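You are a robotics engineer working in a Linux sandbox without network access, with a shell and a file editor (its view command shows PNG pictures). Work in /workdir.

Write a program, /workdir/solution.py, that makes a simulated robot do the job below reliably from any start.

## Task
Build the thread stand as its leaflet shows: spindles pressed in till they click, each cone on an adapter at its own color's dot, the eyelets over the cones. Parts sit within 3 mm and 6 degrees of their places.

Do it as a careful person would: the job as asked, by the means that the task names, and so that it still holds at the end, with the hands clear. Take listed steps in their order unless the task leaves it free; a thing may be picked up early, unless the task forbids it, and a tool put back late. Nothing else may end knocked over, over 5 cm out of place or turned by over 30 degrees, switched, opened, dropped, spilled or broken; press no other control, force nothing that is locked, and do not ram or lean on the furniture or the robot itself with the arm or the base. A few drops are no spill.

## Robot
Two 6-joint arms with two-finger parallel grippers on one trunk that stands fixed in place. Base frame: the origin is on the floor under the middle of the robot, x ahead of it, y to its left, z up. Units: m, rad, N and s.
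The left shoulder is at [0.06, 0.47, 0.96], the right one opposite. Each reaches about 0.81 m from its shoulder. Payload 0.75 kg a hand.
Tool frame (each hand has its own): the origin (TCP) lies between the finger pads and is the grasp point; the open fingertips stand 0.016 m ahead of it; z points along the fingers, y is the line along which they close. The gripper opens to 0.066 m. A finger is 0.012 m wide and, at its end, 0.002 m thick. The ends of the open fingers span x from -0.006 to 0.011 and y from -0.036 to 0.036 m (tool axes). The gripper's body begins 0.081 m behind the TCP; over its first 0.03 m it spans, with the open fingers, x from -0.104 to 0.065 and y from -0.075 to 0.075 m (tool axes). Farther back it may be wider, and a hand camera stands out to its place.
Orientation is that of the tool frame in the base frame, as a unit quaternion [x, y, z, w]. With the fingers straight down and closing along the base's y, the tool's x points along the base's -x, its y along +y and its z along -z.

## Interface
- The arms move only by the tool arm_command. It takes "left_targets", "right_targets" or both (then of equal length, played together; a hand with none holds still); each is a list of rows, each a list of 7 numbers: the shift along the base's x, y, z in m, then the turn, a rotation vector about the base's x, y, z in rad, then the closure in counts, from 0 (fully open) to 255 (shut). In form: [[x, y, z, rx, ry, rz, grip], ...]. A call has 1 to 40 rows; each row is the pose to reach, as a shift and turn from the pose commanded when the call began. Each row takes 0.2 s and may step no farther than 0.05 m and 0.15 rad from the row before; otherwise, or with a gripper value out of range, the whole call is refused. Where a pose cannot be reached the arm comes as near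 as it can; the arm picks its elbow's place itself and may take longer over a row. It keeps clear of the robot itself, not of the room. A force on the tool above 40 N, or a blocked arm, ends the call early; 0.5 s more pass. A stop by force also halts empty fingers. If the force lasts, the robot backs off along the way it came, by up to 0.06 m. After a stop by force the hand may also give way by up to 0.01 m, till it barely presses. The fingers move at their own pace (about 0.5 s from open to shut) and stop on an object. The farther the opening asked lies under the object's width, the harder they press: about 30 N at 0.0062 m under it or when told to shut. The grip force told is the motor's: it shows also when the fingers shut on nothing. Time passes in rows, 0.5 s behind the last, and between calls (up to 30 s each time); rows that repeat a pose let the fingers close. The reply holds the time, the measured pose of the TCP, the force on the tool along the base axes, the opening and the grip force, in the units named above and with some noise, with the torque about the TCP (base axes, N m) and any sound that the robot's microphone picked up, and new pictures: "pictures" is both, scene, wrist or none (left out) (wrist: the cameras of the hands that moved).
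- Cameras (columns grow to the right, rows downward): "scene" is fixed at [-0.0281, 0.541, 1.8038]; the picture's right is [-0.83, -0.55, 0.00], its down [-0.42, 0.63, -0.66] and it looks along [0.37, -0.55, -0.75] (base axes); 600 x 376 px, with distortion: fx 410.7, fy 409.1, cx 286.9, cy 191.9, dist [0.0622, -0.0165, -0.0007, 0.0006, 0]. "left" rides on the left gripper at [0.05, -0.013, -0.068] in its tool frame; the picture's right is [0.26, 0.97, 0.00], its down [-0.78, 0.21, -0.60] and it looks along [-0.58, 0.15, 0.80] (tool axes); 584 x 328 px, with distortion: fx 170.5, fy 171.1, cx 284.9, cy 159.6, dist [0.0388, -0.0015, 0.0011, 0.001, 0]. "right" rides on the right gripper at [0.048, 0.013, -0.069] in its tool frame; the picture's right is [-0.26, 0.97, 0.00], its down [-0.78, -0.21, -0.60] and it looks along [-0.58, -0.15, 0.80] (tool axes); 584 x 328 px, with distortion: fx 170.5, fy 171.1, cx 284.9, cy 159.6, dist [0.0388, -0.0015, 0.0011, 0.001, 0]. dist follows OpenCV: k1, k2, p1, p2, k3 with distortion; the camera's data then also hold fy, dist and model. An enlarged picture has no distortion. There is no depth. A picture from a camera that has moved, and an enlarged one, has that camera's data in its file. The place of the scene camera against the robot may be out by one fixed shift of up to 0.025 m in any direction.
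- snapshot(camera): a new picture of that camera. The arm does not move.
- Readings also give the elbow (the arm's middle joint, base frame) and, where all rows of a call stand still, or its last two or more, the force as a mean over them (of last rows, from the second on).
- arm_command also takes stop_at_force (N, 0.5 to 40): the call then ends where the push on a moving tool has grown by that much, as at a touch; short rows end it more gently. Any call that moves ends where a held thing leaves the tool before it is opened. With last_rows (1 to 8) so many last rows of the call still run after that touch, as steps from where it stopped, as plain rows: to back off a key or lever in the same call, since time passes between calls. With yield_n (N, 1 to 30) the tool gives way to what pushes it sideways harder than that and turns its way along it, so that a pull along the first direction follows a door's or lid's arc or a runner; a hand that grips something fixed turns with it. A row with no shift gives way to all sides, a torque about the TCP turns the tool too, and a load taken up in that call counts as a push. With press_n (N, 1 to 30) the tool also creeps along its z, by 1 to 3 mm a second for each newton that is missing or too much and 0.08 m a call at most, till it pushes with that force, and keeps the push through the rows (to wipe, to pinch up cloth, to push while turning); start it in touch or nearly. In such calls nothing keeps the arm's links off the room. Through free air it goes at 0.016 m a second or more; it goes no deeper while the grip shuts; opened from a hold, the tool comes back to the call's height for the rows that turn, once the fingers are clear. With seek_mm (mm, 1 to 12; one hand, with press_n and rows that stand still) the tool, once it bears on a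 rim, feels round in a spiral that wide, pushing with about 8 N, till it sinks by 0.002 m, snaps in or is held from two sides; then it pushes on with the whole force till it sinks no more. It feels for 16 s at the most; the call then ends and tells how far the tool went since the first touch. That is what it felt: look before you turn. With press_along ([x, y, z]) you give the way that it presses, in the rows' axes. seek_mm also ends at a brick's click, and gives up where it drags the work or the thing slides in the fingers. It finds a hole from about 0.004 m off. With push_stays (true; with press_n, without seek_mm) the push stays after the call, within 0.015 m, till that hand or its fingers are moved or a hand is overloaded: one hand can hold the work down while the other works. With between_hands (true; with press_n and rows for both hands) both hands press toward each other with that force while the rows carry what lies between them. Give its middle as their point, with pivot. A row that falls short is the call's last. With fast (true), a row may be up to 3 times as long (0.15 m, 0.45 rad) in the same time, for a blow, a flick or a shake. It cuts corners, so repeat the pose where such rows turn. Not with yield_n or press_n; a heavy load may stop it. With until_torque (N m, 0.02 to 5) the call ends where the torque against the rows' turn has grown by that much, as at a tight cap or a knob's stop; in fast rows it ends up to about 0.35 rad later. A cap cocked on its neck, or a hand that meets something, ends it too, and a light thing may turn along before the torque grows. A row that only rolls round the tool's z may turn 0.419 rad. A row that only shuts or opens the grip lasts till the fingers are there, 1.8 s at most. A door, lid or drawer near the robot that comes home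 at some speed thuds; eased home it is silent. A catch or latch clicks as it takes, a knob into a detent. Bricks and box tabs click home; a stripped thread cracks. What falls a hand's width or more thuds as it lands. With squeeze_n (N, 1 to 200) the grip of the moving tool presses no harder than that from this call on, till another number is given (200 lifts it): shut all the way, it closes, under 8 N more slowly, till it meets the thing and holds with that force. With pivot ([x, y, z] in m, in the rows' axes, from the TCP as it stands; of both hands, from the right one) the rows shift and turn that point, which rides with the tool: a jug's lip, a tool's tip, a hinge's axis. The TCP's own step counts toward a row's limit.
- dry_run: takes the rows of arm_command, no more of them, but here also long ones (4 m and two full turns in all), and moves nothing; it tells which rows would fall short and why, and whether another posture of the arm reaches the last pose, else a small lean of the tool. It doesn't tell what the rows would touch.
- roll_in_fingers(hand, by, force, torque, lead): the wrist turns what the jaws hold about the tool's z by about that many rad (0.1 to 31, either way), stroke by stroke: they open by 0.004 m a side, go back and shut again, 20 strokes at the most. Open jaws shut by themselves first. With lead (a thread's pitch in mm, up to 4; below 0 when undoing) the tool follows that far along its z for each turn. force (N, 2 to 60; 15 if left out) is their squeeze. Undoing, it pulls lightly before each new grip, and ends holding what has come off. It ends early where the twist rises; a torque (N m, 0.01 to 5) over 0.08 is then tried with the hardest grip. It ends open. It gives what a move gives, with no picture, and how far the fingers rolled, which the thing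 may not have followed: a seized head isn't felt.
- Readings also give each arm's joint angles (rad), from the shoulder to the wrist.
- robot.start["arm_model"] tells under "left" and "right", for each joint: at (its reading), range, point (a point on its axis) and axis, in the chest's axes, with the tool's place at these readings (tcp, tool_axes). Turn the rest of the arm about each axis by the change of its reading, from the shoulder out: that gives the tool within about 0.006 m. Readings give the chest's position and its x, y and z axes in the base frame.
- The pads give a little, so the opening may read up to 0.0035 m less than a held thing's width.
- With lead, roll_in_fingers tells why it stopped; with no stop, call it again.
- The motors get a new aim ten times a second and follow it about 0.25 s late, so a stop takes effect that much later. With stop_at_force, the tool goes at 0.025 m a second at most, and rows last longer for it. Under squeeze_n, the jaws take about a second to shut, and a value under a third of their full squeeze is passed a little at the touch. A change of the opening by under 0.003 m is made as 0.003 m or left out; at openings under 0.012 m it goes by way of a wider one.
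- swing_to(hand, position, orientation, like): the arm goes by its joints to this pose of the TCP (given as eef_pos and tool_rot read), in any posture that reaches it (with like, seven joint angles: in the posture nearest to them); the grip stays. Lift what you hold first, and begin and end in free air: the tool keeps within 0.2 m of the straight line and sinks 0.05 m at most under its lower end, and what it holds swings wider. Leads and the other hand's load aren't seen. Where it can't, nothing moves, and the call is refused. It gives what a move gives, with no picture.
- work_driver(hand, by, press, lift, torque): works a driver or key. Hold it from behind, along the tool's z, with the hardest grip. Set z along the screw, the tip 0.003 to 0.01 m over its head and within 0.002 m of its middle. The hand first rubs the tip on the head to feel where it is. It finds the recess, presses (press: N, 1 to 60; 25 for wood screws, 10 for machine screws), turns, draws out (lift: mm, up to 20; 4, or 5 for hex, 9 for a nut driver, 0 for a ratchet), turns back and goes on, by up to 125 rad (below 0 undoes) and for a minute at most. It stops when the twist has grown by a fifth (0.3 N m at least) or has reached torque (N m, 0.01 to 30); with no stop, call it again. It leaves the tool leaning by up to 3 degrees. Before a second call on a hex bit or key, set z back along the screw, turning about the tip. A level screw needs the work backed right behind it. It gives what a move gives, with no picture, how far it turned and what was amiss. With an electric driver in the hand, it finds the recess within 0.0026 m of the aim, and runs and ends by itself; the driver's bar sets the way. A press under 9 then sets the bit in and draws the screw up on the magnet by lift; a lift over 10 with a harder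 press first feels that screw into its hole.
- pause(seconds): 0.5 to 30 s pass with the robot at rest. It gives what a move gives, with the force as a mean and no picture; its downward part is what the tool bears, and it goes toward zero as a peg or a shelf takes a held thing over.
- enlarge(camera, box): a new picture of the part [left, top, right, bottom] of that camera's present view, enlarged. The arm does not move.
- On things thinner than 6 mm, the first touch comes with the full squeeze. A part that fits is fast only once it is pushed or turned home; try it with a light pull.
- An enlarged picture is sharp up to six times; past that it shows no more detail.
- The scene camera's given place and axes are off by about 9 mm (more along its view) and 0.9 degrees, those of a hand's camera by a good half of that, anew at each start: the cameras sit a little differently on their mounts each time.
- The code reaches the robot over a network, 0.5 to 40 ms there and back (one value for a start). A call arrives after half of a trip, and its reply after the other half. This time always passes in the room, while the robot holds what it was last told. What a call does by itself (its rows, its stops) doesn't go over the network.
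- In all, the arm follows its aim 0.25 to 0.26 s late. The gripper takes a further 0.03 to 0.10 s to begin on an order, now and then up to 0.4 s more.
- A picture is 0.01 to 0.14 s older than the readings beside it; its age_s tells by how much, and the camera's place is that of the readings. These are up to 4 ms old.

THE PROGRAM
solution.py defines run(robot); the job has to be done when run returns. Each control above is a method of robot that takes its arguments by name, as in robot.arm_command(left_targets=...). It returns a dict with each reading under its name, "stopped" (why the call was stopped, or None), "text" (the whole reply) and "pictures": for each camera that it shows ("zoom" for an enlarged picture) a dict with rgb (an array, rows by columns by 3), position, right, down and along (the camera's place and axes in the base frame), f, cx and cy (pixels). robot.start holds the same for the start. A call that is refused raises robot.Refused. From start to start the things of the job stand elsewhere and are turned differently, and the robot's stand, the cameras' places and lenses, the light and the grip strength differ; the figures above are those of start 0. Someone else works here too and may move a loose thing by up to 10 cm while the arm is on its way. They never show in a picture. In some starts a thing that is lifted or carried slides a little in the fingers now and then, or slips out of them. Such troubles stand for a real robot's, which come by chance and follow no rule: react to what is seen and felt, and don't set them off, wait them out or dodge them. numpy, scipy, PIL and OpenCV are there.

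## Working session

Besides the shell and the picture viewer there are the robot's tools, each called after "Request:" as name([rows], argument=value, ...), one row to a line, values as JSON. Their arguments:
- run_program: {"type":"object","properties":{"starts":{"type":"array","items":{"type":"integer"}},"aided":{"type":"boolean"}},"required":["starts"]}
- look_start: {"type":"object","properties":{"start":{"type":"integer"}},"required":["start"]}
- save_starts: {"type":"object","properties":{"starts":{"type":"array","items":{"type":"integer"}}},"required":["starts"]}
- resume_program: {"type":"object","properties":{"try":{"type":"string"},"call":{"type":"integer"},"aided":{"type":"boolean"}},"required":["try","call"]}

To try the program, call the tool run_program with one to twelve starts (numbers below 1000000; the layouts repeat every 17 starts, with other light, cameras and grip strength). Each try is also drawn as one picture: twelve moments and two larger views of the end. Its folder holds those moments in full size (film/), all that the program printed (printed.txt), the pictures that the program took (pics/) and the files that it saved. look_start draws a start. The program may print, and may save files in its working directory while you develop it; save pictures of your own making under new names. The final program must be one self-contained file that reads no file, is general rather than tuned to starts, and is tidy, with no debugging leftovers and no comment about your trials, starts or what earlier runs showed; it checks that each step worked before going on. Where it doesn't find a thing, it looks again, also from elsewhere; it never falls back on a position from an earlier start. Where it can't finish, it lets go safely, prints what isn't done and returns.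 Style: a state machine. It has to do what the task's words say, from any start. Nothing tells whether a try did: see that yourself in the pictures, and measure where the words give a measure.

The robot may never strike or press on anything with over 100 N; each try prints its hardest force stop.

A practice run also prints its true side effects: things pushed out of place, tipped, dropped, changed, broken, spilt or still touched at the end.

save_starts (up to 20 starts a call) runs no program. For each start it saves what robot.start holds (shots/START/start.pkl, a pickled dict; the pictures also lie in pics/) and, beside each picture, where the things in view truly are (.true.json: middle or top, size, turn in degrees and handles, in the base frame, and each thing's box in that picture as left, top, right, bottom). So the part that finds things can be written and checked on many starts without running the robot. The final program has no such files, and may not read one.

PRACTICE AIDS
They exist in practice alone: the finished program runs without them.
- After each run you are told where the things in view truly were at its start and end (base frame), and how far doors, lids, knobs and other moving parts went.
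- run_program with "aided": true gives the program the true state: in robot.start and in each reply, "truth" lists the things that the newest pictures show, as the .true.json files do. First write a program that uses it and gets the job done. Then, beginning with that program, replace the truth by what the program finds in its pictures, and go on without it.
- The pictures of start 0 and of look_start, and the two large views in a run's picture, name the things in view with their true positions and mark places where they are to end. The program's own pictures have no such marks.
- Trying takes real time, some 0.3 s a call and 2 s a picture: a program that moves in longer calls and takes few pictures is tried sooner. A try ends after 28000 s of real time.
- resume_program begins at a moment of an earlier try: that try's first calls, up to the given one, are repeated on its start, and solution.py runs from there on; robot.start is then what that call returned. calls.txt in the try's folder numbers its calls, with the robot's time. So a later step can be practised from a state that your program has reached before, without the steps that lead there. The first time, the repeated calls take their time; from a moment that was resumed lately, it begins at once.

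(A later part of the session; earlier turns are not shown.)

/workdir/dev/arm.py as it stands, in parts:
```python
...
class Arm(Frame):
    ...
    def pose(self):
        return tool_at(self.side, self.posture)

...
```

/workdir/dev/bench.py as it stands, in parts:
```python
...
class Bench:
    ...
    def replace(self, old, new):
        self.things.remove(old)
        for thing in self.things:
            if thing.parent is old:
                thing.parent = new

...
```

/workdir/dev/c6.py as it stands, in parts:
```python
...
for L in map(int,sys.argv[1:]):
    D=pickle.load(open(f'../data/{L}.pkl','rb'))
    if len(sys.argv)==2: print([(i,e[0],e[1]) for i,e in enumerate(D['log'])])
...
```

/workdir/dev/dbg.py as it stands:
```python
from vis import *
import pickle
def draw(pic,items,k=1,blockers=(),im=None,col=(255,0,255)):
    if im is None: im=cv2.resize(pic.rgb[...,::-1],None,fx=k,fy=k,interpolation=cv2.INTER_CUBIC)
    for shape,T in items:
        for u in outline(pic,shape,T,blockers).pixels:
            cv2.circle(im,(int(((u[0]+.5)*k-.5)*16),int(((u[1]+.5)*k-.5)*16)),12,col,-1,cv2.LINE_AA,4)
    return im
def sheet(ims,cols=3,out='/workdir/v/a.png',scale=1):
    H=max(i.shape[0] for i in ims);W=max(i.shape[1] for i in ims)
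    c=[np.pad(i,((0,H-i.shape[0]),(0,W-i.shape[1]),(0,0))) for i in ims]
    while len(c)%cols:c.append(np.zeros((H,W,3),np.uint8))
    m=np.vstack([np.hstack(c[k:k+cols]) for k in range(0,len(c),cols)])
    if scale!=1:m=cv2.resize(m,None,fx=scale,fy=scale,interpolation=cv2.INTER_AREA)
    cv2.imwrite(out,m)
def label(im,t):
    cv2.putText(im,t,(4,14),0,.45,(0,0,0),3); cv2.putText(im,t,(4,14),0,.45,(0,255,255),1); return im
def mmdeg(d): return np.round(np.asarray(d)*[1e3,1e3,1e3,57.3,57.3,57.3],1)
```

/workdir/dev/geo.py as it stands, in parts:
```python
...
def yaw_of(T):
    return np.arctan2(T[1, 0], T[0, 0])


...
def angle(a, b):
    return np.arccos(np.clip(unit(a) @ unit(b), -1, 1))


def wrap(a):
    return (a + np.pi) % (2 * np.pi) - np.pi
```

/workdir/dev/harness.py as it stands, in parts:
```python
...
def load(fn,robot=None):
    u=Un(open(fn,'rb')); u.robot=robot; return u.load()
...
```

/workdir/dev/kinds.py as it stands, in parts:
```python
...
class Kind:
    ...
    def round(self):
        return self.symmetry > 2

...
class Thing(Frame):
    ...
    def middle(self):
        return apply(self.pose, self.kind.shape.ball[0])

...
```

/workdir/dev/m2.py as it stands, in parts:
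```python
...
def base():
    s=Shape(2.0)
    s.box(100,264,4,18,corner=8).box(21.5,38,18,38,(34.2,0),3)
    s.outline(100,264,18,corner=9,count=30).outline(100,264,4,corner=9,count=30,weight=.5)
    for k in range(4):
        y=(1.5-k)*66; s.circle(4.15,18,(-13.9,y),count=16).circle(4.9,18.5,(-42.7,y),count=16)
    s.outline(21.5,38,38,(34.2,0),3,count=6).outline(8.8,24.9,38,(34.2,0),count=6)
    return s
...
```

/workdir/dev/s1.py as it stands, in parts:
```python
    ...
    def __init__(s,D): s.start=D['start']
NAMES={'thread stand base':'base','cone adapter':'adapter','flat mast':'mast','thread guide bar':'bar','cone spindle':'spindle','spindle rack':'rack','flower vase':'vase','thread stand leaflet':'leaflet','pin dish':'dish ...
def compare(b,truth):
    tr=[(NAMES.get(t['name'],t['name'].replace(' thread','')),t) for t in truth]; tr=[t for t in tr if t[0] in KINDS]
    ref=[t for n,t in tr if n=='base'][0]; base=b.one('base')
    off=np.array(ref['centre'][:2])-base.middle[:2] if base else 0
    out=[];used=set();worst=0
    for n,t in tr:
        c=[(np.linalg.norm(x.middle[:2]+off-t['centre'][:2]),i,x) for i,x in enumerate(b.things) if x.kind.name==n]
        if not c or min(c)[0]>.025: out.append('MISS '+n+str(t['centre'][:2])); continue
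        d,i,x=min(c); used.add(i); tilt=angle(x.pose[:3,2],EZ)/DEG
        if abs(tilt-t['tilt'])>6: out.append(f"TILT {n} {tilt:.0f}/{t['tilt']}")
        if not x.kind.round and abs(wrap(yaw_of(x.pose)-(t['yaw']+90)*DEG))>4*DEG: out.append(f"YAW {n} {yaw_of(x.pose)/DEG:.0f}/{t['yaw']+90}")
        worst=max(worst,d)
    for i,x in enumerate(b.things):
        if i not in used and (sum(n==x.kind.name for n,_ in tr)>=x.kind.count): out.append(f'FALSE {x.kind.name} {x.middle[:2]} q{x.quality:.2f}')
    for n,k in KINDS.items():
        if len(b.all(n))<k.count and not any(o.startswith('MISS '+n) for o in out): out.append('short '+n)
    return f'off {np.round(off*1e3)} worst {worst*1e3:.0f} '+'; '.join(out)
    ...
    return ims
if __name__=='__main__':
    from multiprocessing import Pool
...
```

Request:
run_program(starts=[119,120,121,122,123,124,125,126,127], aided=true)

```text
start 119: the program ran to its end; ended at 64 s after 29 calls; force stops 0; side effects: none; picture: runs/022_start119/film.png
truly, at the start (base frame, m): thread stand base middle [0.54, -0.229, 0.928], turned -80.0 degrees; cone adapter middle [0.544, -0.033, 0.922], turned -38.0 degrees; red thread cone middle [0.485, -0.613, 0.95], turned 161.0 degrees; cone adapter middle [0.424, -0.166, 0.922], turned 99.0 degrees; yellow thread cone middle [0.495, -0.42, 0.95], turned -93.0 degrees; cone adapter middle [0.429, -0.25, 0.922], turned 44.0 degrees; green thread cone middle [0.424, -0.451, 0.95], turned 1.0 degrees; cone adapter middle [0.395, -0.323, 0.922], turned -99.0 degrees; blue thread cone middle [0.491, -0.503, 0.95], turned -83.0 degrees; flat mast middle [0.414, -0.01, 0.994], turned -104.0 degrees; thread guide bar middle [0.594, -0.569, 0.917], turned -92.0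 degrees; cone spindle middle [0.481, 0.269, 0.922], turned 104.0 degrees; cone spindle middle [0.511, 0.154, 0.922], turned -130.0 degrees; cone spindle middle [0.441, 0.099, 0.963], turned -104.0 degrees; cone spindle middle [0.427, 0.043, 0.963], turned -104.0 degrees; spindle rack middle [0.442, 0.105, 0.923], turned -104.0 degrees
truly, at the end (base frame, m): thread stand base middle [0.54, -0.229, 0.928], turned -80.0 degrees; cone adapter middle [0.544, -0.033, 0.922], turned -38.0 degrees; red thread cone middle [0.485, -0.613, 0.95], turned 161.0 degrees; cone adapter middle [0.424, -0.166, 0.922], turned 99.0 degrees; yellow thread cone middle [0.495, -0.42, 0.95], turned -93.0 degrees; cone adapter middle [0.429, -0.25, 0.922], turned 44.0 degrees; green thread cone middle [0.424, -0.451, 0.95], turned 1.0 degrees; cone adapter middle [0.395, -0.323, 0.922], turned -99.0 degrees; blue thread cone middle [0.491, -0.503, 0.95], turned -83.0 degrees; flat mast middle [0.414, -0.01, 0.994], turned -104.0 degrees; thread guide bar middle [0.594, -0.569, 0.917], turned -92.0 degrees; cone spindle middle [0.481, 0.269, 0.922], turned 104.0 degrees; cone spindle middle [0.511, 0.154, 0.922], turned -130.0 degrees; cone spindle middle [0.441, 0.099, 0.963], turned -104.0 degrees; cone spindle middle [0.427, 0.043, 0.963], turned -104.0 degrees
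done 0 calls 29 wall 91 cpu 18 rss 429

start 120: the program ran to its end; ended at 57 s after 28 calls; force stops 0; side effects: none; picture: runs/022_start120/film.png
truly, at the start (base frame, m): thread stand base middle [0.542, -0.17, 0.928], turned -102.0 degrees; cone adapter middle [0.523, 0.014, 0.922], turned 115.0 degrees; red thread cone middle [0.398, -0.437, 0.95], turned 126.0 degrees; cone adapter middle [0.434, -0.079, 0.922], turned -108.0 degrees; yellow thread cone middle [0.503, -0.355, 0.95], turned -90.0 degrees; cone adapter middle [0.394, -0.191, 0.922], turned -69.0 degrees; green thread cone middle [0.475, -0.418, 0.95], turned 5.0 degrees; cone adapter middle [0.39, -0.305, 0.922], turned -101.0 degrees; blue thread cone middle [0.468, -0.546, 0.95], turned 144.0 degrees; flat mast middle [0.426, 0.025, 0.994], turned -91.0 degrees; thread guide bar middle [0.581, -0.486, 0.917], turned -86.0 degrees; cone spindle middle [0.431, 0.317, 0.941], turned 69.0 degrees; cone spindle middle [0.483, 0.232, 0.922], turned 126.0 degrees; cone spindle middle [0.39, 0.107, 0.922], turned -33.0 degrees; cone spindle middle [0.372, 0.088, 0.922], turned 56.0 degrees; pin dish middle [0.66, 0.28, 0.93], turned 90.0 degrees
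truly, at the end (base frame, m): thread stand base middle [0.542, -0.17, 0.928], turned -102.0 degrees; cone adapter middle [0.523, 0.014, 0.922], turned 115.0 degrees; red thread cone middle [0.398, -0.437, 0.95], turned 126.0 degrees; cone adapter middle [0.434, -0.079, 0.922], turned -108.0 degrees; yellow thread cone middle [0.503, -0.355, 0.95], turned -90.0 degrees; cone adapter middle [0.394, -0.191, 0.922], turned -69.0 degrees; green thread cone middle [0.475, -0.418, 0.95], turned 5.0 degrees; cone adapter middle [0.39, -0.305, 0.922], turned -101.0 degrees; blue thread cone middle [0.468, -0.546, 0.95], turned 144.0 degrees; flat mast middle [0.426, 0.025, 0.994], turned -91.0 degrees; thread guide bar middle [0.581, -0.486, 0.917], turned -86.0 degrees; cone spindle middle [0.431, 0.317, 0.941], turned 69.0 degrees; cone spindle middle [0.483, 0.232, 0.922], turned 126.0 degrees; cone spindle middle [0.39, 0.107, 0.922], turned -33.0 degrees; cone spindle middle [0.372, 0.088, 0.922], turned 56.0 degrees
done 0 calls 28 wall 77 cpu 16 rss 357

start 121: the program ran to its end; ended at 55 s after 27 calls; force stops 0; side effects: none; picture: runs/022_start121/film.png
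truly, at the start (base frame, m): thread stand base middle [0.54, -0.176, 0.928], turned -99.0 degrees; cone adapter middle [0.402, -0.078, 0.922], turned 47.0 degrees; red thread cone middle [0.412, -0.542, 0.95], turned -87.0 degrees; cone adapter middle [0.415, -0.136, 0.922], turned -108.0 degrees; yellow thread cone middle [0.505, -0.363, 0.95], turned -65.0 degrees; cone adapter middle [0.431, -0.212, 0.922], turned 117.0 degrees; green thread cone middle [0.428, -0.418, 0.95], turned 83.0 degrees; cone adapter middle [0.42, -0.282, 0.922], turned -129.0 degrees; blue thread cone middle [0.503, -0.485, 0.95], turned 153.0 degrees; flat mast middle [0.425, 0.019, 0.994], turned -92.0 degrees; thread guide bar middle [0.596, -0.438, 0.917], turned -91.0 degrees; cone spindle middle [0.493, 0.186, 0.922], turned -44.0 degrees; cone spindle middle [0.43, 0.189, 0.963], turned -92.0 degrees; cone spindle middle [0.477, 0.142, 0.934], turned -27.0 degrees; cone spindle middle [0.508, 0.096, 0.922], turned -18.0 degrees; spindle rack middle [0.428, 0.137, 0.923], turned -92.0 degrees
truly, at the end (base frame, m): thread stand base middle [0.54, -0.176, 0.928], turned -99.0 degrees; cone adapter middle [0.402, -0.078, 0.922], turned 47.0 degrees; red thread cone middle [0.412, -0.542, 0.95], turned -87.0 degrees; cone adapter middle [0.415, -0.136, 0.922], turned -108.0 degrees; yellow thread cone middle [0.505, -0.363, 0.95], turned -65.0 degrees; cone adapter middle [0.431, -0.212, 0.922], turned 117.0 degrees; green thread cone middle [0.428, -0.418, 0.95], turned 83.0 degrees; cone adapter middle [0.42, -0.282, 0.922], turned -129.0 degrees; blue thread cone middle [0.503, -0.485, 0.95], turned 153.0 degrees; flat mast middle [0.425, 0.019, 0.994], turned -92.0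 degrees; thread guide bar middle [0.596, -0.438, 0.917], turned -91.0 degrees; cone spindle middle [0.493, 0.186, 0.922], turned -44.0 degrees; cone spindle middle [0.43, 0.189, 0.963], turned -92.0 degrees; cone spindle middle [0.477, 0.142, 0.934], turned -27.0 degrees; cone spindle middle [0.508, 0.096, 0.922], turned -18.0 degrees
done 0 calls 27 wall 80 cpu 15 rss 310

start 122: the program ran to its end; ended at 59 s after 27 calls; force stops 0; side effects: none; picture: runs/022_start122/film.png
truly, at the start (base frame, m): thread stand base middle [0.477, -0.184, 0.928], turned -91.0 degrees; cone adapter middle [0.34, -0.169, 0.922], turned 45.0 degrees; red thread cone middle [0.383, -0.574, 0.95], turned 101.0 degrees; cone adapter middle [0.353, -0.032, 0.922], turned -10.0 degrees; yellow thread cone middle [0.436, -0.39, 0.95], turned -93.0 degrees; cone adapter middle [0.377, -0.327, 0.922], turned -7.0 degrees; green thread cone middle [0.333, -0.468, 0.95], turned -147.0 degrees; cone adapter middle [0.329, -0.337, 0.922], turned -67.0 degrees; blue thread cone middle [0.456, -0.5, 0.95], turned -174.0 degrees; flat mast middle [0.386, 0.03, 0.994], turned -91.0 degrees; thread guide bar middle [0.537, -0.445, 0.917], turned -90.0 degrees; cone spindle middle [0.428, 0.291, 0.922], turned 37.0 degrees; cone spindle middle [0.39, 0.2, 0.963], turned -91.0 degrees; cone spindle middle [0.435, 0.154, 0.935], turned 4.0 degrees; cone spindle middle [0.43, 0.013, 0.922], turned 71.0 degrees; spindle rack middle [0.389, 0.148, 0.923], turned -91.0 degrees
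truly, at the end (base frame, m): thread stand base middle [0.477, -0.184, 0.928], turned -91.0 degrees; cone adapter middle [0.34, -0.169, 0.922], turned 45.0 degrees; red thread cone middle [0.383, -0.574, 0.95], turned 101.0 degrees; cone adapter middle [0.353, -0.032, 0.922], turned -10.0 degrees; yellow thread cone middle [0.436, -0.39, 0.95], turned -93.0 degrees; cone adapter middle [0.377, -0.327, 0.922], turned -7.0 degrees; green thread cone middle [0.333, -0.468, 0.95], turned -147.0 degrees; cone adapter middle [0.329, -0.337, 0.922], turned -67.0 degrees; blue thread cone middle [0.456, -0.5, 0.95], turned -174.0 degrees; flat mast middle [0.386, 0.03, 0.994], turned -91.0 degrees; thread guide bar middle [0.537, -0.445, 0.917], turned -90.0 degrees; cone spindle middle [0.428, 0.291, 0.922], turned 37.0 degrees; cone spindle middle [0.39, 0.2, 0.963], turned -91.0 degrees; cone spindle middle [0.435, 0.154, 0.935], turned 4.0 degrees; cone spindle middle [0.43, 0.013, 0.922], turned 71.0 degrees
done 0 calls 27 wall 94 cpu 22 rss 426

start 123: the program ran to its end; ended at 51 s after 27 calls; force stops 0; side effects: none; picture: runs/022_start123/film.png
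truly, at the start (base frame, m): thread stand base middle [0.528, -0.176, 0.928], turned -95.0 degrees; cone adapter middle [0.42, -0.046, 0.922], turned 164.0 degrees; red thread cone middle [0.4, -0.44, 0.95], turned 140.0 degrees; cone adapter middle [0.423, -0.123, 0.922], turned 42.0 degrees; yellow thread cone middle [0.489, -0.404, 0.95], turned -149.0 degrees; cone adapter middle [0.41, -0.177, 0.922], turned -119.0 degrees; green thread cone middle [0.408, -0.351, 0.95], turned 59.0 degrees; cone adapter middle [0.416, -0.243, 0.922], turned -5.0 degrees; blue thread cone middle [0.482, -0.562, 0.95], turned 98.0 degrees; flat mast middle [0.505, 0.063, 0.994], turned -83.0 degrees; thread guide bar middle [0.587, -0.445, 0.917], turned -90.0 degrees; cone spindle middle [0.477, 0.289, 0.963], turned -83.0 degrees; cone spindle middle [0.45, 0.139, 0.922], turned -124.0 degrees; cone spindle middle [0.572, 0.151, 0.922], turned -20.0 degrees; cone spindle middle [0.433, 0.018, 0.922], turned -170.0 degrees; spindle rack middle [0.491, 0.18, 0.923], turned -83.0 degrees
truly, at the end (base frame, m): thread stand base middle [0.528, -0.176, 0.928], turned -95.0 degrees; cone adapter middle [0.42, -0.046, 0.922], turned 164.0 degrees; red thread cone middle [0.4, -0.44, 0.95], turned 140.0 degrees; cone adapter middle [0.423, -0.123, 0.922], turned 42.0 degrees; yellow thread cone middle [0.489, -0.404, 0.95], turned -149.0 degrees; cone adapter middle [0.41, -0.177, 0.922], turned -119.0 degrees; green thread cone middle [0.408, -0.351, 0.95], turned 59.0 degrees; cone adapter middle [0.416, -0.243, 0.922], turned -5.0 degrees; blue thread cone middle [0.482, -0.562, 0.95], turned 98.0 degrees; flat mast middle [0.505, 0.063, 0.994], turned -83.0 degrees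; thread guide bar middle [0.587, -0.445, 0.917], turned -90.0 degrees; cone spindle middle [0.477, 0.289, 0.963], turned -83.0 degrees; cone spindle middle [0.45, 0.139, 0.922], turned -124.0 degrees; cone spindle middle [0.572, 0.151, 0.922], turned -20.0 degrees; cone spindle middle [0.433, 0.018, 0.922], turned -170.0 degrees
done 0 calls 27 wall 80 cpu 16 rss 319

start 124: the program ran to its end; ended at 61 s after 27 calls; force stops 0; side effects: none; picture: runs/022_start124/film.png
truly, at the start (base frame, m): thread stand base middle [0.57, -0.19, 0.928], turned -90.0 degrees; cone adapter middle [0.484, -0.054, 0.922], turned 112.0 degrees; red thread cone middle [0.479, -0.47, 0.95], turned -81.0 degrees; cone adapter middle [0.47, -0.152, 0.922], turned -99.0 degrees; yellow thread cone middle [0.531, -0.395, 0.95], turned -63.0 degrees; cone adapter middle [0.462, -0.2, 0.922], turned -3.0 degrees; green thread cone middle [0.436, -0.32, 0.95], turned 142.0 degrees; cone adapter middle [0.48, -0.251, 0.922], turned -98.0 degrees; blue thread cone middle [0.56, -0.508, 0.95], turned -68.0 degrees; flat mast middle [0.51, 0.057, 0.994], turned -79.0 degrees; thread guide bar middle [0.636, -0.445, 0.917], turned -90.0 degrees; cone spindle middle [0.517, 0.26, 0.935], turned -24.0 degrees; cone spindle middle [0.478, 0.224, 0.963], turned -79.0 degrees; cone spindle middle [0.456, 0.118, 0.934], turned -158.0 degrees; cone spindle middle [0.548, 0.02, 0.922], turned 163.0 degrees; spindle rack middle [0.488, 0.173, 0.923], turned -79.0 degrees
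truly, at the end (base frame, m): thread stand base middle [0.57, -0.19, 0.928], turned -90.0 degrees; cone adapter middle [0.484, -0.054, 0.922], turned 112.0 degrees; red thread cone middle [0.479, -0.47, 0.95], turned -81.0 degrees; cone adapter middle [0.47, -0.152, 0.922], turned -99.0 degrees; yellow thread cone middle [0.531, -0.395, 0.95], turned -63.0 degrees; cone adapter middle [0.462, -0.2, 0.922], turned -3.0 degrees; green thread cone middle [0.436, -0.32, 0.95], turned 142.0 degrees; cone adapter middle [0.48, -0.251, 0.922], turned -98.0 degrees; blue thread cone middle [0.56, -0.508, 0.95], turned -68.0 degrees; flat mast middle [0.51, 0.057, 0.994], turned -79.0 degrees; thread guide bar middle [0.636, -0.445, 0.917], turned -90.0 degrees; cone spindle middle [0.517, 0.26, 0.935], turned -24.0 degrees; cone spindle middle [0.478, 0.224, 0.963], turned -79.0 degrees; cone spindle middle [0.456, 0.118, 0.934], turned -158.0 degrees; cone spindle middle [0.548, 0.02, 0.922], turned 163.0 degrees
done 0 calls 27 wall 90 cpu 19 rss 394

start 125: the program ran to its end; ended at 48 s after 27 calls; force stops 0; side effects: none; picture: runs/022_start125/film.png
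truly, at the start (base frame, m): thread stand base middle [0.509, -0.286, 0.928], turned -99.0 degrees; cone adapter middle [0.373, -0.211, 0.922], turned -44.0 degrees; red thread cone middle [0.379, -0.547, 0.95], turned -4.0 degrees; cone adapter middle [0.381, -0.155, 0.922], turned 173.0 degrees; yellow thread cone middle [0.45, -0.513, 0.95], turned -89.0 degrees; cone adapter middle [0.4, -0.3, 0.922], turned -83.0 degrees; green thread cone middle [0.369, -0.432, 0.95], turned 17.0 degrees; cone adapter middle [0.354, -0.286, 0.922], turned -113.0 degrees; blue thread cone middle [0.378, -0.644, 0.95], turned -169.0 degrees; flat mast middle [0.375, -0.078, 0.994], turned -90.0 degrees; thread guide bar middle [0.535, -0.569, 0.917], turned -93.0 degrees; cone spindle middle [0.421, 0.19, 0.922], turned -161.0 degrees; cone spindle middle [0.416, 0.047, 0.935], turned -10.0 degrees; cone spindle middle [0.336, 0.017, 0.922], turned -120.0 degrees; cone spindle middle [0.328, -0.033, 0.922], turned 170.0 degrees; red thread drawer middle [0.717, 0.493, 1.086], slid to 0.0 (shut 0.0, open 0.135)
truly, at the end (base frame, m): thread stand base middle [0.509, -0.286, 0.928], turned -99.0 degrees; cone adapter middle [0.373, -0.211, 0.922], turned -44.0 degrees; red thread cone middle [0.379, -0.547, 0.95], turned -4.0 degrees; cone adapter middle [0.381, -0.155, 0.922], turned 173.0 degrees; yellow thread cone middle [0.45, -0.513, 0.95], turned -89.0 degrees; cone adapter middle [0.4, -0.3, 0.922], turned -83.0 degrees; green thread cone middle [0.369, -0.432, 0.95], turned 17.0 degrees; cone adapter middle [0.354, -0.286, 0.922], turned -113.0 degrees; blue thread cone middle [0.378, -0.644, 0.95], turned -169.0 degrees; flat mast middle [0.375, -0.078, 0.994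], turned -90.0 degrees; thread guide bar middle [0.535, -0.569, 0.917], turned -93.0 degrees; cone spindle middle [0.421, 0.19, 0.922], turned -161.0 degrees; cone spindle middle [0.416, 0.047, 0.935], turned -10.0 degrees; cone spindle middle [0.336, 0.017, 0.922], turned -120.0 degrees; cone spindle middle [0.328, -0.033, 0.922], turned 170.0 degrees
truly, parts that move: red thread drawer slides from 0 (shut) to 135 (open) mm: 0 at the start, 0 to 0 on the way, 0 at the end
done 0 calls 27 wall 66 cpu 14 rss 313

start 126: the program ran to its end; ended at 59 s after 27 calls; force stops 0; side effects: none; picture: runs/022_start126/film.png
truly, at the start (base frame, m): thread stand base middle [0.534, -0.19, 0.928], turned -93.0 degrees; cone adapter middle [0.432, -0.085, 0.922], turned 37.0 degrees; red thread cone middle [0.426, -0.5, 0.95], turned -23.0 degrees; cone adapter middle [0.438, -0.142, 0.922], turned 59.0 degrees; yellow thread cone middle [0.487, -0.384, 0.95], turned -16.0 degrees; cone adapter middle [0.432, -0.213, 0.922], turned 114.0 degrees; green thread cone middle [0.402, -0.413, 0.95], turned 25.0 degrees; cone adapter middle [0.437, -0.293, 0.922], turned 73.0 degrees; blue thread cone middle [0.509, -0.528, 0.95], turned -156.0 degrees; flat mast middle [0.412, 0.06, 0.994], turned -96.0 degrees; thread guide bar middle [0.586, -0.445, 0.917], turned -90.0 degrees; cone spindle middle [0.482, 0.316, 0.922], turned 12.0 degrees; cone spindle middle [0.43, 0.229, 0.963], turned -96.0 degrees; cone spindle middle [0.459, 0.1, 0.922], turned -46.0 degrees; cone spindle middle [0.458, 0.032, 0.922], turned 146.0 degrees; spindle rack middle [0.424, 0.177, 0.923], turned -96.0 degrees
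truly, at the end (base frame, m): thread stand base middle [0.534, -0.19, 0.928], turned -93.0 degrees; cone adapter middle [0.432, -0.085, 0.922], turned 37.0 degrees; red thread cone middle [0.426, -0.5, 0.95], turned -23.0 degrees; cone adapter middle [0.438, -0.142, 0.922], turned 59.0 degrees; yellow thread cone middle [0.487, -0.384, 0.95], turned -16.0 degrees; cone adapter middle [0.432, -0.213, 0.922], turned 114.0 degrees; green thread cone middle [0.402, -0.413, 0.95], turned 25.0 degrees; cone adapter middle [0.437, -0.293, 0.922], turned 73.0 degrees; blue thread cone middle [0.509, -0.528, 0.95], turned -156.0 degrees; flat mast middle [0.412, 0.06, 0.994], turned -96.0 degrees; thread guide bar middle [0.586, -0.445, 0.917], turned -90.0 degrees; cone spindle middle [0.482, 0.316, 0.922], turned 12.0 degrees; cone spindle middle [0.43, 0.229, 0.963], turned -96.0 degrees; cone spindle middle [0.459, 0.1, 0.922], turned -46.0 degrees; cone spindle middle [0.458, 0.032, 0.922], turned 146.0 degrees
done 0 calls 27 wall 90 cpu 19 rss 309

start 127: the program ran to its end; ended at 48 s after 27 calls; force stops 0; side effects: none; picture: runs/022_start127/film.png
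truly, at the start (base frame, m): thread stand base middle [0.5, -0.253, 0.928], turned -83.0 degrees; cone adapter middle [0.4, -0.233, 0.922], turned 83.0 degrees; red thread cone middle [0.347, -0.526, 0.95], turned -100.0 degrees; cone adapter middle [0.335, -0.141, 0.922], turned -86.0 degrees; yellow thread cone middle [0.442, -0.456, 0.95], turned -84.0 degrees; cone adapter middle [0.349, -0.304, 0.922], turned 19.0 degrees; green thread cone middle [0.368, -0.428, 0.95], turned -71.0 degrees; cone adapter middle [0.337, -0.351, 0.922], turned 18.0 degrees; blue thread cone middle [0.438, -0.525, 0.95], turned 1.0 degrees; flat mast middle [0.375, -0.028, 0.994], turned -90.0 degrees; thread guide bar middle [0.542, -0.578, 0.917], turned 90.0 degrees; cone spindle middle [0.47, 0.199, 0.922], turned -63.0 degrees; cone spindle middle [0.33, 0.115, 0.935], turned 168.0 degrees; cone spindle middle [0.409, 0.095, 0.937], turned 8.0 degrees; cone spindle middle [0.432, -0.078, 0.922], turned -131.0 degrees; red thread drawer middle [0.716, 0.543, 1.086], slid to 0.0 (shut 0.0, open 0.135)
truly, at the end (base frame, m): thread stand base middle [0.5, -0.253, 0.928], turned -83.0 degrees; cone adapter middle [0.4, -0.233, 0.922], turned 83.0 degrees; red thread cone middle [0.347, -0.526, 0.95], turned -100.0 degrees; cone adapter middle [0.335, -0.141, 0.922], turned -86.0 degrees; yellow thread cone middle [0.442, -0.456, 0.95], turned -84.0 degrees; cone adapter middle [0.349, -0.304, 0.922], turned 19.0 degrees; green thread cone middle [0.368, -0.428, 0.95], turned -71.0 degrees; cone adapter middle [0.337, -0.351, 0.922], turned 18.0 degrees; blue thread cone middle [0.438, -0.525, 0.95], turned 1.0 degrees; flat mast middle [0.375, -0.028, 0.994], turned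 -90.0 degrees; thread guide bar middle [0.542, -0.578, 0.917], turned 90.0 degrees; cone spindle middle [0.47, 0.199, 0.922], turned -63.0 degrees; cone spindle middle [0.33, 0.115, 0.935], turned 168.0 degrees; cone spindle middle [0.409, 0.095, 0.937], turned 8.0 degrees; cone spindle middle [0.432, -0.078, 0.922], turned -131.0 degrees
truly, parts that move: red thread drawer slides from 0 (shut) to 135 (open) mm: 0 at the start, 0 to 0 on the way, 0 at the end
done 0 calls 27 wall 69 cpu 14 rss 334
```

Request:
run_program(starts=[128,129,130,131,132,133,134,135], aided=true)

```text
start 128: the program ran to its end; ended at 55 s after 27 calls; force stops 0; side effects: none; picture: runs/023_start128/film.png
truly, at the start (base frame, m): thread stand base middle [0.548, -0.171, 0.928], turned -93.0 degrees; cone adapter middle [0.447, -0.082, 0.922], turned 108.0 degrees; red thread cone middle [0.427, -0.526, 0.95], turned -169.0 degrees; cone adapter middle [0.438, -0.162, 0.922], turned 87.0 degrees; yellow thread cone middle [0.539, -0.408, 0.95], turned -135.0 degrees; cone adapter middle [0.437, -0.211, 0.922], turned -19.0 degrees; green thread cone middle [0.449, -0.357, 0.95], turned 164.0 degrees; cone adapter middle [0.452, -0.281, 0.922], turned -8.0 degrees; blue thread cone middle [0.539, -0.561, 0.95], turned -25.0 degrees; flat mast middle [0.496, 0.01, 0.994], turned -82.0 degrees; thread guide bar middle [0.634, -0.441, 0.917], turned -94.0 degrees; cone spindle middle [0.421, 0.294, 0.92], turned -156.0 degrees; cone spindle middle [0.474, 0.179, 0.963], turned -82.0 degrees; cone spindle middle [0.482, 0.121, 0.963], turned -82.0 degrees; cone spindle middle [0.489, 0.064, 0.963], turned -82.0 degrees; spindle rack middle [0.481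, 0.127, 0.923], turned -82.0 degrees
truly, at the end (base frame, m): thread stand base middle [0.548, -0.171, 0.928], turned -93.0 degrees; cone adapter middle [0.447, -0.082, 0.922], turned 108.0 degrees; red thread cone middle [0.427, -0.526, 0.95], turned -169.0 degrees; cone adapter middle [0.438, -0.162, 0.922], turned 87.0 degrees; yellow thread cone middle [0.539, -0.408, 0.95], turned -135.0 degrees; cone adapter middle [0.437, -0.211, 0.922], turned -19.0 degrees; green thread cone middle [0.449, -0.357, 0.95], turned 164.0 degrees; cone adapter middle [0.452, -0.281, 0.922], turned -8.0 degrees; blue thread cone middle [0.539, -0.561, 0.95], turned -25.0 degrees; flat mast middle [0.496, 0.01, 0.994], turned -82.0 degrees; thread guide bar middle [0.634, -0.441, 0.917], turned -94.0 degrees; cone spindle middle [0.421, 0.294, 0.92], turned -156.0 degrees; cone spindle middle [0.474, 0.179, 0.963], turned -82.0 degrees; cone spindle middle [0.482, 0.121, 0.963], turned -82.0 degrees; cone spindle middle [0.489, 0.064, 0.963], turned -82.0 degrees
done 0 calls 27 wall 74 cpu 15 rss 301

start 129: the program ran to its end; ended at 52 s after 27 calls; force stops 0; side effects: none; picture: runs/023_start129/film.png
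truly, at the start (base frame, m): thread stand base middle [0.466, -0.262, 0.928], turned -96.0 degrees; cone adapter middle [0.344, -0.11, 0.922], turned 2.0 degrees; red thread cone middle [0.376, -0.653, 0.95], turned -70.0 degrees; cone adapter middle [0.343, -0.178, 0.922], turned -89.0 degrees; yellow thread cone middle [0.437, -0.463, 0.95], turned -89.0 degrees; cone adapter middle [0.343, -0.288, 0.922], turned -62.0 degrees; green thread cone middle [0.362, -0.488, 0.95], turned -161.0 degrees; cone adapter middle [0.348, -0.386, 0.922], turned 165.0 degrees; blue thread cone middle [0.414, -0.559, 0.95], turned -99.0 degrees; flat mast middle [0.363, -0.032, 0.994], turned -98.0 degrees; thread guide bar middle [0.511, -0.52, 0.917], turned -89.0 degrees; cone spindle middle [0.455, 0.233, 0.922], turned -57.0 degrees; cone spindle middle [0.35, 0.183, 0.922], turned -169.0 degrees; cone spindle middle [0.38, 0.079, 0.963], turned -98.0 degrees; cone spindle middle [0.371, 0.022, 0.963], turned -98.0 degrees; red thread drawer middle [0.717, 0.493, 1.086], slid to 0.0 (shut 0.0, open 0.135)
truly, at the end (base frame, m): thread stand base middle [0.466, -0.262, 0.928], turned -96.0 degrees; cone adapter middle [0.344, -0.11, 0.922], turned 2.0 degrees; red thread cone middle [0.376, -0.653, 0.95], turned -70.0 degrees; cone adapter middle [0.343, -0.178, 0.922], turned -89.0 degrees; yellow thread cone middle [0.437, -0.463, 0.95], turned -89.0 degrees; cone adapter middle [0.343, -0.288, 0.922], turned -62.0 degrees; green thread cone middle [0.362, -0.488, 0.95], turned -161.0 degrees; cone adapter middle [0.348, -0.386, 0.922], turned 165.0 degrees; blue thread cone middle [0.414, -0.559, 0.95], turned -99.0 degrees; flat mast middle [0.363, -0.032,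 0.994], turned -98.0 degrees; thread guide bar middle [0.511, -0.52, 0.917], turned -89.0 degrees; cone spindle middle [0.455, 0.233, 0.922], turned -57.0 degrees; cone spindle middle [0.35, 0.183, 0.922], turned -169.0 degrees; cone spindle middle [0.38, 0.079, 0.963], turned -98.0 degrees; cone spindle middle [0.371, 0.022, 0.963], turned -98.0 degrees
truly, parts that move: red thread drawer slides from 0 (shut) to 135 (open) mm: 0 at the start, 0 to 0 on the way, 0 at the end
done 0 calls 27 wall 85 cpu 18 rss 368

start 130: the program ran to its end; ended at 53 s after 27 calls; force stops 0; side effects: none; picture: runs/023_start130/film.png
truly, at the start (base frame, m): thread stand base middle [0.526, -0.162, 0.928], turned -95.0 degrees; cone adapter middle [0.408, -0.062, 0.922], turned 94.0 degrees; red thread cone middle [0.417, -0.527, 0.95], turned -1.0 degrees; cone adapter middle [0.412, -0.216, 0.922], turned -121.0 degrees; yellow thread cone middle [0.496, -0.355, 0.95], turned -61.0 degrees; cone adapter middle [0.37, -0.272, 0.922], turned 39.0 degrees; green thread cone middle [0.4, -0.416, 0.95], turned -87.0 degrees; cone adapter middle [0.424, -0.298, 0.922], turned -22.0 degrees; blue thread cone middle [0.469, -0.439, 0.95], turned -180.0 degrees; flat mast middle [0.429, 0.066, 0.994], turned -106.0 degrees; thread guide bar middle [0.593, -0.458, 0.917], turned -90.0 degrees; cone spindle middle [0.465, 0.36, 0.922], turned 128.0 degrees; cone spindle middle [0.513, 0.203, 0.922], turned -46.0 degrees; cone spindle middle [0.522, 0.141, 0.922], turned 48.0 degrees; cone spindle middle [0.394, 0.164, 0.922], turned 157.0 degrees; spindle rack middle [0.462, 0.179, 0.923], turned -106.0 degrees
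truly, at the end (base frame, m): thread stand base middle [0.526, -0.162, 0.928], turned -95.0 degrees; cone adapter middle [0.408, -0.062, 0.922], turned 94.0 degrees; red thread cone middle [0.417, -0.527, 0.95], turned -1.0 degrees; cone adapter middle [0.412, -0.216, 0.922], turned -121.0 degrees; yellow thread cone middle [0.496, -0.355, 0.95], turned -61.0 degrees; cone adapter middle [0.37, -0.272, 0.922], turned 39.0 degrees; green thread cone middle [0.4, -0.416, 0.95], turned -87.0 degrees; cone adapter middle [0.424, -0.298, 0.922], turned -22.0 degrees; blue thread cone middle [0.469, -0.439, 0.95], turned -180.0 degrees; flat mast middle [0.429, 0.066, 0.994], turned -106.0 degrees; thread guide bar middle [0.593, -0.458, 0.917], turned -90.0 degrees; cone spindle middle [0.465, 0.36, 0.922], turned 128.0 degrees; cone spindle middle [0.513, 0.203, 0.922], turned -46.0 degrees; cone spindle middle [0.522, 0.141, 0.922], turned 48.0 degrees; cone spindle middle [0.394, 0.164, 0.922], turned 157.0 degrees
done 0 calls 27 wall 84 cpu 17 rss 349

start 131: the program ran to its end; ended at 65 s after 27 calls; force stops 0; side effects: none; picture: runs/023_start131/film.png
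truly, at the start (base frame, m): thread stand base middle [0.577, -0.201, 0.928], turned -92.0 degrees; cone adapter middle [0.483, -0.081, 0.922], turned 165.0 degrees; red thread cone middle [0.492, -0.603, 0.95], turned -95.0 degrees; cone adapter middle [0.469, -0.189, 0.922], turned -106.0 degrees; yellow thread cone middle [0.535, -0.429, 0.95], turned -108.0 degrees; cone adapter middle [0.467, -0.274, 0.922], turned -81.0 degrees; green thread cone middle [0.452, -0.442, 0.95], turned -13.0 degrees; cone adapter middle [0.463, -0.359, 0.922], turned -150.0 degrees; blue thread cone middle [0.56, -0.539, 0.95], turned -87.0 degrees; flat mast middle [0.485, 0.02, 0.994], turned -87.0 degrees; thread guide bar middle [0.634, -0.508, 0.917], turned -89.0 degrees; cone spindle middle [0.51, 0.279, 0.922], turned 83.0 degrees; cone spindle middle [0.436, 0.209, 0.922], turned -5.0 degrees; cone spindle middle [0.524, 0.155, 0.934], turned 6.0 degrees; cone spindle middle [0.483, 0.074, 0.963], turned -87.0 degrees; spindle rack middle [0.479, 0.138, 0.923], turned -87.0 degrees
truly, at the end (base frame, m): thread stand base middle [0.577, -0.201, 0.928], turned -92.0 degrees; cone adapter middle [0.483, -0.081, 0.922], turned 165.0 degrees; red thread cone middle [0.492, -0.603, 0.95], turned -95.0 degrees; cone adapter middle [0.469, -0.189, 0.922], turned -106.0 degrees; yellow thread cone middle [0.535, -0.429, 0.95], turned -108.0 degrees; cone adapter middle [0.467, -0.274, 0.922], turned -81.0 degrees; green thread cone middle [0.452, -0.442, 0.95], turned -13.0 degrees; cone adapter middle [0.463, -0.359, 0.922], turned -150.0 degrees; blue thread cone middle [0.56, -0.539, 0.95], turned -87.0 degrees; flat mast middle [0.485, 0.02, 0.994], turned -87.0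 degrees; thread guide bar middle [0.634, -0.508, 0.917], turned -89.0 degrees; cone spindle middle [0.51, 0.279, 0.922], turned 83.0 degrees; cone spindle middle [0.436, 0.209, 0.922], turned -5.0 degrees; cone spindle middle [0.524, 0.155, 0.934], turned 6.0 degrees; cone spindle middle [0.483, 0.074, 0.963], turned -87.0 degrees
done 0 calls 27 wall 107 cpu 31 rss 363

start 132: the program ran to its end; ended at 52 s after 27 calls; force stops 0; side effects: none; picture: runs/023_start132/film.png
truly, at the start (base frame, m): thread stand base middle [0.501, -0.234, 0.928], turned -97.0 degrees; cone adapter middle [0.392, -0.123, 0.922], turned 44.0 degrees; cone adapter middle [0.387, -0.2, 0.922], turned -70.0 degrees; yellow thread cone middle [0.503, -0.439, 0.95], turned 103.0 degrees; cone adapter middle [0.4, -0.258, 0.922], turned -99.0 degrees; green thread cone middle [0.418, -0.421, 0.95], turned -149.0 degrees; cone adapter middle [0.389, -0.344, 0.922], turned 43.0 degrees; blue thread cone middle [0.428, -0.547, 0.95], turned -90.0 degrees; flat mast middle [0.396, -0.045, 0.994], turned -89.0 degrees; thread guide bar middle [0.597, -0.52, 0.917], turned -90.0 degrees; cone spindle middle [0.529, 0.196, 0.922], turned 59.0 degrees; cone spindle middle [0.393, 0.125, 0.963], turned -89.0 degrees; cone spindle middle [0.431, 0.043, 0.922], turned -138.0 degrees; cone spindle middle [0.437, -0.014, 0.935], turned 3.0 degrees; red thread drawer middle [0.766, 0.543, 1.086], slid to 0.0 (shut 0.0, open 0.135); yellow thread drawer middle [0.766, 0.543, 1.013], slid to 0.0 (shut 0.0, open 0.135)
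truly, at the end (base frame, m): thread stand base middle [0.501, -0.234, 0.928], turned -97.0 degrees; cone adapter middle [0.392, -0.123, 0.922], turned 44.0 degrees; red thread cone middle [0.486, -0.619, 0.95], turned 110.0 degrees; cone adapter middle [0.387, -0.2, 0.922], turned -70.0 degrees; yellow thread cone middle [0.503, -0.439, 0.95], turned 103.0 degrees; cone adapter middle [0.4, -0.258, 0.922], turned -99.0 degrees; green thread cone middle [0.418, -0.421, 0.95], turned -149.0 degrees; cone adapter middle [0.389, -0.344, 0.922], turned 43.0 degrees; blue thread cone middle [0.428, -0.547, 0.95], turned -90.0 degrees; flat mast middle [0.396, -0.045, 0.994], turned -89.0 degrees; thread guide bar middle [0.597, -0.52, 0.917], turned -90.0 degrees; cone spindle middle [0.529, 0.196, 0.922], turned 59.0 degrees; cone spindle middle [0.393, 0.125, 0.963], turned -89.0 degrees; cone spindle middle [0.431, 0.043, 0.922], turned -138.0 degrees; cone spindle middle [0.437, -0.014, 0.935], turned 3.0 degrees
truly, parts that move: red thread drawer slides from 0 (shut) to 135 (open) mm: 0 at the start, 0 to 0 on the way, 0 at the end; yellow thread drawer slides from 0 (shut) to 135 (open) mm: 0 at the start, 0 to 0 on the way, 0 at the end; spares drawer slides from 0 (shut) to 320 (open) mm: 0 at the start, 0 to 0 on the way, 0 at the end
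done 0 calls 27 wall 84 cpu 18 rss 312

start 133: the program ran to its end; ended at 54 s after 27 calls; force stops 0; side effects: none; picture: runs/023_start133/film.png
truly, at the start (base frame, m): thread stand base middle [0.513, -0.216, 0.928], turned -94.0 degrees; cone adapter middle [0.389, -0.111, 0.922], turned -38.0 degrees; red thread cone middle [0.396, -0.533, 0.95], turned -180.0 degrees; cone adapter middle [0.414, -0.25, 0.922], turned -64.0 degrees; yellow thread cone middle [0.44, -0.411, 0.95], turned -67.0 degrees; cone adapter middle [0.392, -0.186, 0.922], turned -111.0 degrees; green thread cone middle [0.353, -0.388, 0.95], turned -99.0 degrees; cone adapter middle [0.418, -0.34, 0.922], turned -1.0 degrees; blue thread cone middle [0.436, -0.598, 0.95], turned -101.0 degrees; flat mast middle [0.368, -0.021, 0.994], turned -87.0 degrees; thread guide bar middle [0.528, -0.503, 0.917], turned -88.0 degrees; cone spindle middle [0.431, 0.252, 0.922], turned 142.0 degrees; cone spindle middle [0.359, 0.149, 0.963], turned -87.0 degrees; cone spindle middle [0.438, 0.045, 0.922], turned 32.0 degrees; cone spindle middle [0.365, 0.033, 0.963], turned -87.0 degrees; spindle rack middle [0.362, 0.097, 0.923], turned -87.0 degrees
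truly, at the end (base frame, m): thread stand base middle [0.513, -0.216, 0.928], turned -94.0 degrees; cone adapter middle [0.389, -0.111, 0.922], turned -38.0 degrees; red thread cone middle [0.396, -0.533, 0.95], turned -180.0 degrees; cone adapter middle [0.414, -0.25, 0.922], turned -64.0 degrees; yellow thread cone middle [0.44, -0.411, 0.95], turned -67.0 degrees; cone adapter middle [0.392, -0.186, 0.922], turned -111.0 degrees; green thread cone middle [0.353, -0.388, 0.95], turned -99.0 degrees; cone adapter middle [0.418, -0.34, 0.922], turned -1.0 degrees; blue thread cone middle [0.436, -0.598, 0.95], turned -101.0 degrees; flat mast middle [0.368, -0.021, 0.994], turned -87.0 degrees; thread guide bar middle [0.528, -0.503, 0.917], turned -88.0 degrees; cone spindle middle [0.431, 0.252, 0.922], turned 142.0 degrees; cone spindle middle [0.359, 0.149, 0.963], turned -87.0 degrees; cone spindle middle [0.438, 0.045, 0.922], turned 32.0 degrees; cone spindle middle [0.365, 0.033, 0.963], turned -87.0 degrees
done 0 calls 27 wall 85 cpu 22 rss 358

start 134: the program ran to its end; ended at 65 s after 29 calls; force stops 0; side effects: none; picture: runs/023_start134/film.png
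truly, at the start (base frame, m): thread stand base middle [0.499, -0.165, 0.928], turned -86.0 degrees; cone adapter middle [0.323, -0.042, 0.922], turned 101.0 degrees; red thread cone middle [0.34, -0.456, 0.95], turned 90.0 degrees; cone adapter middle [0.391, -0.149, 0.922], turned -56.0 degrees; yellow thread cone middle [0.458, -0.403, 0.95], turned -116.0 degrees; cone adapter middle [0.338, -0.178, 0.922], turned -75.0 degrees; green thread cone middle [0.362, -0.331, 0.95], turned -138.0 degrees; cone adapter middle [0.353, -0.243, 0.922], turned -165.0 degrees; blue thread cone middle [0.425, -0.495, 0.95], turned -72.0 degrees; flat mast middle [0.365, 0.025, 0.994], turned -92.0 degrees; thread guide bar middle [0.536, -0.445, 0.917], turned -90.0 degrees; cone spindle middle [0.424, 0.295, 0.922], turned 177.0 degrees; cone spindle middle [0.331, 0.212, 0.922], turned -159.0 degrees; cone spindle middle [0.308, 0.131, 0.922], turned 179.0 degrees; cone spindle middle [0.4, 0.017, 0.922], turned -138.0 degrees; spindle rack middle [0.369, 0.142, 0.923], turned -92.0 degrees
truly, at the end (base frame, m): thread stand base middle [0.499, -0.165, 0.928], turned -86.0 degrees; cone adapter middle [0.323, -0.042, 0.922], turned 101.0 degrees; red thread cone middle [0.34, -0.456, 0.95], turned 90.0 degrees; cone adapter middle [0.391, -0.149, 0.922], turned -56.0 degrees; yellow thread cone middle [0.458, -0.403, 0.95], turned -116.0 degrees; cone adapter middle [0.338, -0.178, 0.922], turned -75.0 degrees; green thread cone middle [0.362, -0.331, 0.95], turned -138.0 degrees; cone adapter middle [0.353, -0.243, 0.922], turned -165.0 degrees; blue thread cone middle [0.425, -0.495, 0.95], turned -72.0 degrees; flat mast middle [0.365, 0.025, 0.994], turned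 -92.0 degrees; thread guide bar middle [0.536, -0.445, 0.917], turned -90.0 degrees; cone spindle middle [0.424, 0.295, 0.922], turned 177.0 degrees; cone spindle middle [0.331, 0.212, 0.922], turned -159.0 degrees; cone spindle middle [0.308, 0.131, 0.922], turned 179.0 degrees; cone spindle middle [0.4, 0.017, 0.922], turned -138.0 degrees
done 0 calls 29 wall 95 cpu 20 rss 360

start 135: the program ran to its end; ended at 57 s after 27 calls; force stops 0; side effects: none; picture: runs/023_start135/film.png
truly, at the start (base frame, m): thread stand base middle [0.512, -0.216, 0.928], turned -87.0 degrees; cone adapter middle [0.36, -0.062, 0.922], turned -110.0 degrees; red thread cone middle [0.357, -0.533, 0.95], turned 26.0 degrees; cone adapter middle [0.42, -0.224, 0.922], turned -107.0 degrees; yellow thread cone middle [0.444, -0.402, 0.95], turned -109.0 degrees; cone adapter middle [0.336, -0.155, 0.922], turned -41.0 degrees; green thread cone middle [0.365, -0.448, 0.95], turned -97.0 degrees; cone adapter middle [0.355, -0.288, 0.922], turned 52.0 degrees; blue thread cone middle [0.461, -0.5, 0.95], turned -5.0 degrees; flat mast middle [0.417, 0.023, 0.994], turned -85.0 degrees; thread guide bar middle [0.542, -0.519, 0.917], turned -92.0 degrees; cone spindle middle [0.357, 0.224, 0.922], turned -143.0 degrees; cone spindle middle [0.401, 0.192, 0.963], turned -85.0 degrees; cone spindle middle [0.407, 0.135, 0.963], turned -85.0 degrees; cone spindle middle [0.339, -0.015, 0.922], turned 71.0 degrees; spindle rack middle [0.406, 0.141, 0.923], turned -85.0 degrees
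truly, at the end (base frame, m): thread stand base middle [0.512, -0.216, 0.928], turned -87.0 degrees; cone adapter middle [0.36, -0.062, 0.922], turned -110.0 degrees; red thread cone middle [0.357, -0.533, 0.95], turned 26.0 degrees; cone adapter middle [0.42, -0.224, 0.922], turned -107.0 degrees; yellow thread cone middle [0.444, -0.402, 0.95], turned -109.0 degrees; cone adapter middle [0.336, -0.155, 0.922], turned -41.0 degrees; green thread cone middle [0.365, -0.448, 0.95], turned -97.0 degrees; cone adapter middle [0.355, -0.288, 0.922], turned 52.0 degrees; blue thread cone middle [0.461, -0.5, 0.95], turned -5.0 degrees; flat mast middle [0.417, 0.023, 0.994], turned -85.0 degrees; thread guide bar middle [0.542, -0.519, 0.917], turned -92.0 degrees; cone spindle middle [0.357, 0.224, 0.922], turned -143.0 degrees; cone spindle middle [0.401, 0.192, 0.963], turned -85.0 degrees; cone spindle middle [0.407, 0.135, 0.963], turned -85.0 degrees; cone spindle middle [0.339, -0.015, 0.922], turned 71.0 degrees
done 0 calls 27 wall 83 cpu 17 rss 308
```

```bash
cd /workdir/dev; cat > s2.py <<'E'
"""survey results against the truth"""
from harness import *
import harness
NAMES={'thread stand base':'base','cone adapter':'adapter','flat mast':'mast','thread guide bar':'bar','cone spindle':'spindle','spindle rack':'rack','flower vase':'vase','thread stand leaflet':'leaflet','pin dish':'dish','spool of red thread':'spool','thimble':'thimble'}
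def rundir(L): return glob.glob(f'/workdir/runs/02[23]_start{119+L}')[0]
def truth_of(L):
    th={}
    for n,d,tr in pickle.load(open(rundir(L)+'/shots.pkl','rb')):
        for t in tr: th[(t['name'],tuple(np.round(t['centre'],2)))]=t
    for t in pickle.load(open(f'../data/{L}.pkl','rb'))['truth']: th.setdefault((t['name'],tuple(np.round(t['centre'],2))),t)
    out=[]
    for t in th.values():
        if not any(o['name']==t['name'] and np.linalg.norm(np.subtract(o['centre'],t['centre']))<.012 for o in out): out.append(t)
    return out
def compare(b,truth):
    tr=[(NAMES.get(t['name'],t['name'].replace(' thread','')),t) for t in truth]; tr=[t for t in tr if t[0] in KINDS]
    ref=[t for n,t in tr if n=='base'][0]; base=b.one('base')
    off=np.array(ref['centre'][:2])-base.middle[:2] if base else 0
    out=[];used=set();worst=(0,'')
    for n,t in tr:
        c=[(np.linalg.norm(x.middle[:2]+off-t['centre'][:2]),i,x) for i,x in enumerate(b.things) if x.kind.name==n and x.present]
        if not c or min(c)[0]>.025: out.append('MISS '+n+str(t['centre'][:2])); continue
        d,i,x=min(c); used.add(i); tilt=angle(x.pose[:3,2],EZ)/DEG
        if abs(tilt-t['tilt'])>6: out.append(f"TILT {n} {tilt:.0f}/{t['tilt']}")
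        if not x.kind.round and abs(wrap(x.kind.symmetry*(yaw_of(x.pose)-(t['yaw']+90)*DEG)))>5*DEG: out.append(f"YAW {n} {yaw_of(x.pose)/DEG:.0f}/{t['yaw']+90}")
        if n not in('leaflet','spindle'): worst=max(worst,(d,n))
    for i,x in enumerate(b.things):
        if i not in used and (sum(n==x.kind.name for n,_ in tr)>=x.kind.count): out.append(f'{"FALSE" if x.present else "ghost"} {x.kind.name} {x.middle[:2]} q{x.quality:.2f}')
    for n,k in KINDS.items():
        if len(b.all(n))<k.count and not any(o.startswith('MISS '+n) for o in out): out.append('short '+n)
    return f'off {np.round(off*1e3)} worst {worst[0]*1e3:.0f} {worst[1]} '+'; '.join(out)
if __name__=='__main__':
  for L in range(17):
    b=load(glob.glob(rundir(L)+'/st/*zend*')[0])
    print(L,''.join(s.name[0] for s in b.steps[8:12]),f'front {b.bench.front:.2f} wall {b.bench.wall:.2f}',compare(b.bench,truth_of(L)))
E
python s2.py
```

```text
0 rygb front 0.34 wall -0.75 off [1. 3.] worst 3 vase MISS mast[0.414, -0.01]; MISS thimble[0.59, -0.02]; FALSE mast [ 0.34 -0.1 ] q0.57
1 rygb front 0.34 wall -0.67 off [-5. -0.] worst 7 vase MISS thimble[0.59, 0.03]
2 rygb front 0.36 wall -0.68 off [4. 1.] worst 6 dish 
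3 rygb front 0.30 wall -0.62 off [ -7. -10.] worst 9 thimble MISS mast[0.386, 0.03]; TILT bar 179/0
4 rygb front 0.34 wall -0.68 off [ 3. -5.] worst 6 vase 
5 rygb front 0.44 wall -0.65 off [4. 1.] worst 5 vase MISS thimble[0.64, 0.03]
6 rygb front 0.29 wall -0.74 off [1. 4.] worst 7 vase MISS thimble[0.54, -0.07]
7 rygb front 0.36 wall -0.65 off [ 9. -8.] worst 11 adapter MISS thimble[0.59, 0.03]
8 rygb front 0.31 wall -0.69 off [-4. -2.] worst 4 vase MISS thimble[0.54, -0.02]; FALSE thimble [0.74 0.51] q0.32
9 rygb front 0.39 wall -0.62 off [ 1. -4.] worst 5 blue cone TILT adapter 175/0; MISS adapter[0.437, -0.211]
10 rygb front 0.30 wall -0.75 off [-0.  4.] worst 9 vase 
11 rygb front 0.35 wall -0.65 off [1. 3.] worst 5 vase 
12 rygb front 0.39 wall -0.72 off [-5. 17.] worst 8 vase MISS mast[0.485, 0.02]; MISS spindle[0.51, 0.279]; MISS spindle[0.436, 0.209]; MISS spindle[0.524, 0.155]; MISS rack[0.479, 0.138]; MISS thimble[0.64, -0.02]; MISS spool[0.586, 0.113]; FALSE rack [0.49 0.17] q0.62; FALSE spindle [0.44 0.24] q0.78; FALSE spindle [0.52 0.31] q0.77; FALSE spool [0.59 0.14] q0.55; FALSE spindle [0.53 0.18] q0.85
13 rygb front 0.34 wall -0.70 off [-0.  1.] worst 3 dish 
14 rygb front 0.28 wall -0.70 off [ 1. -2.] worst 11 vase MISS mast[0.368, -0.021]
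15 rygb front 0.30 wall -0.64 off [-2. -4.] worst 7 vase 
16 rygb front 0.30 wall -0.70 off [-1. -3.] worst 5 red cone 
```

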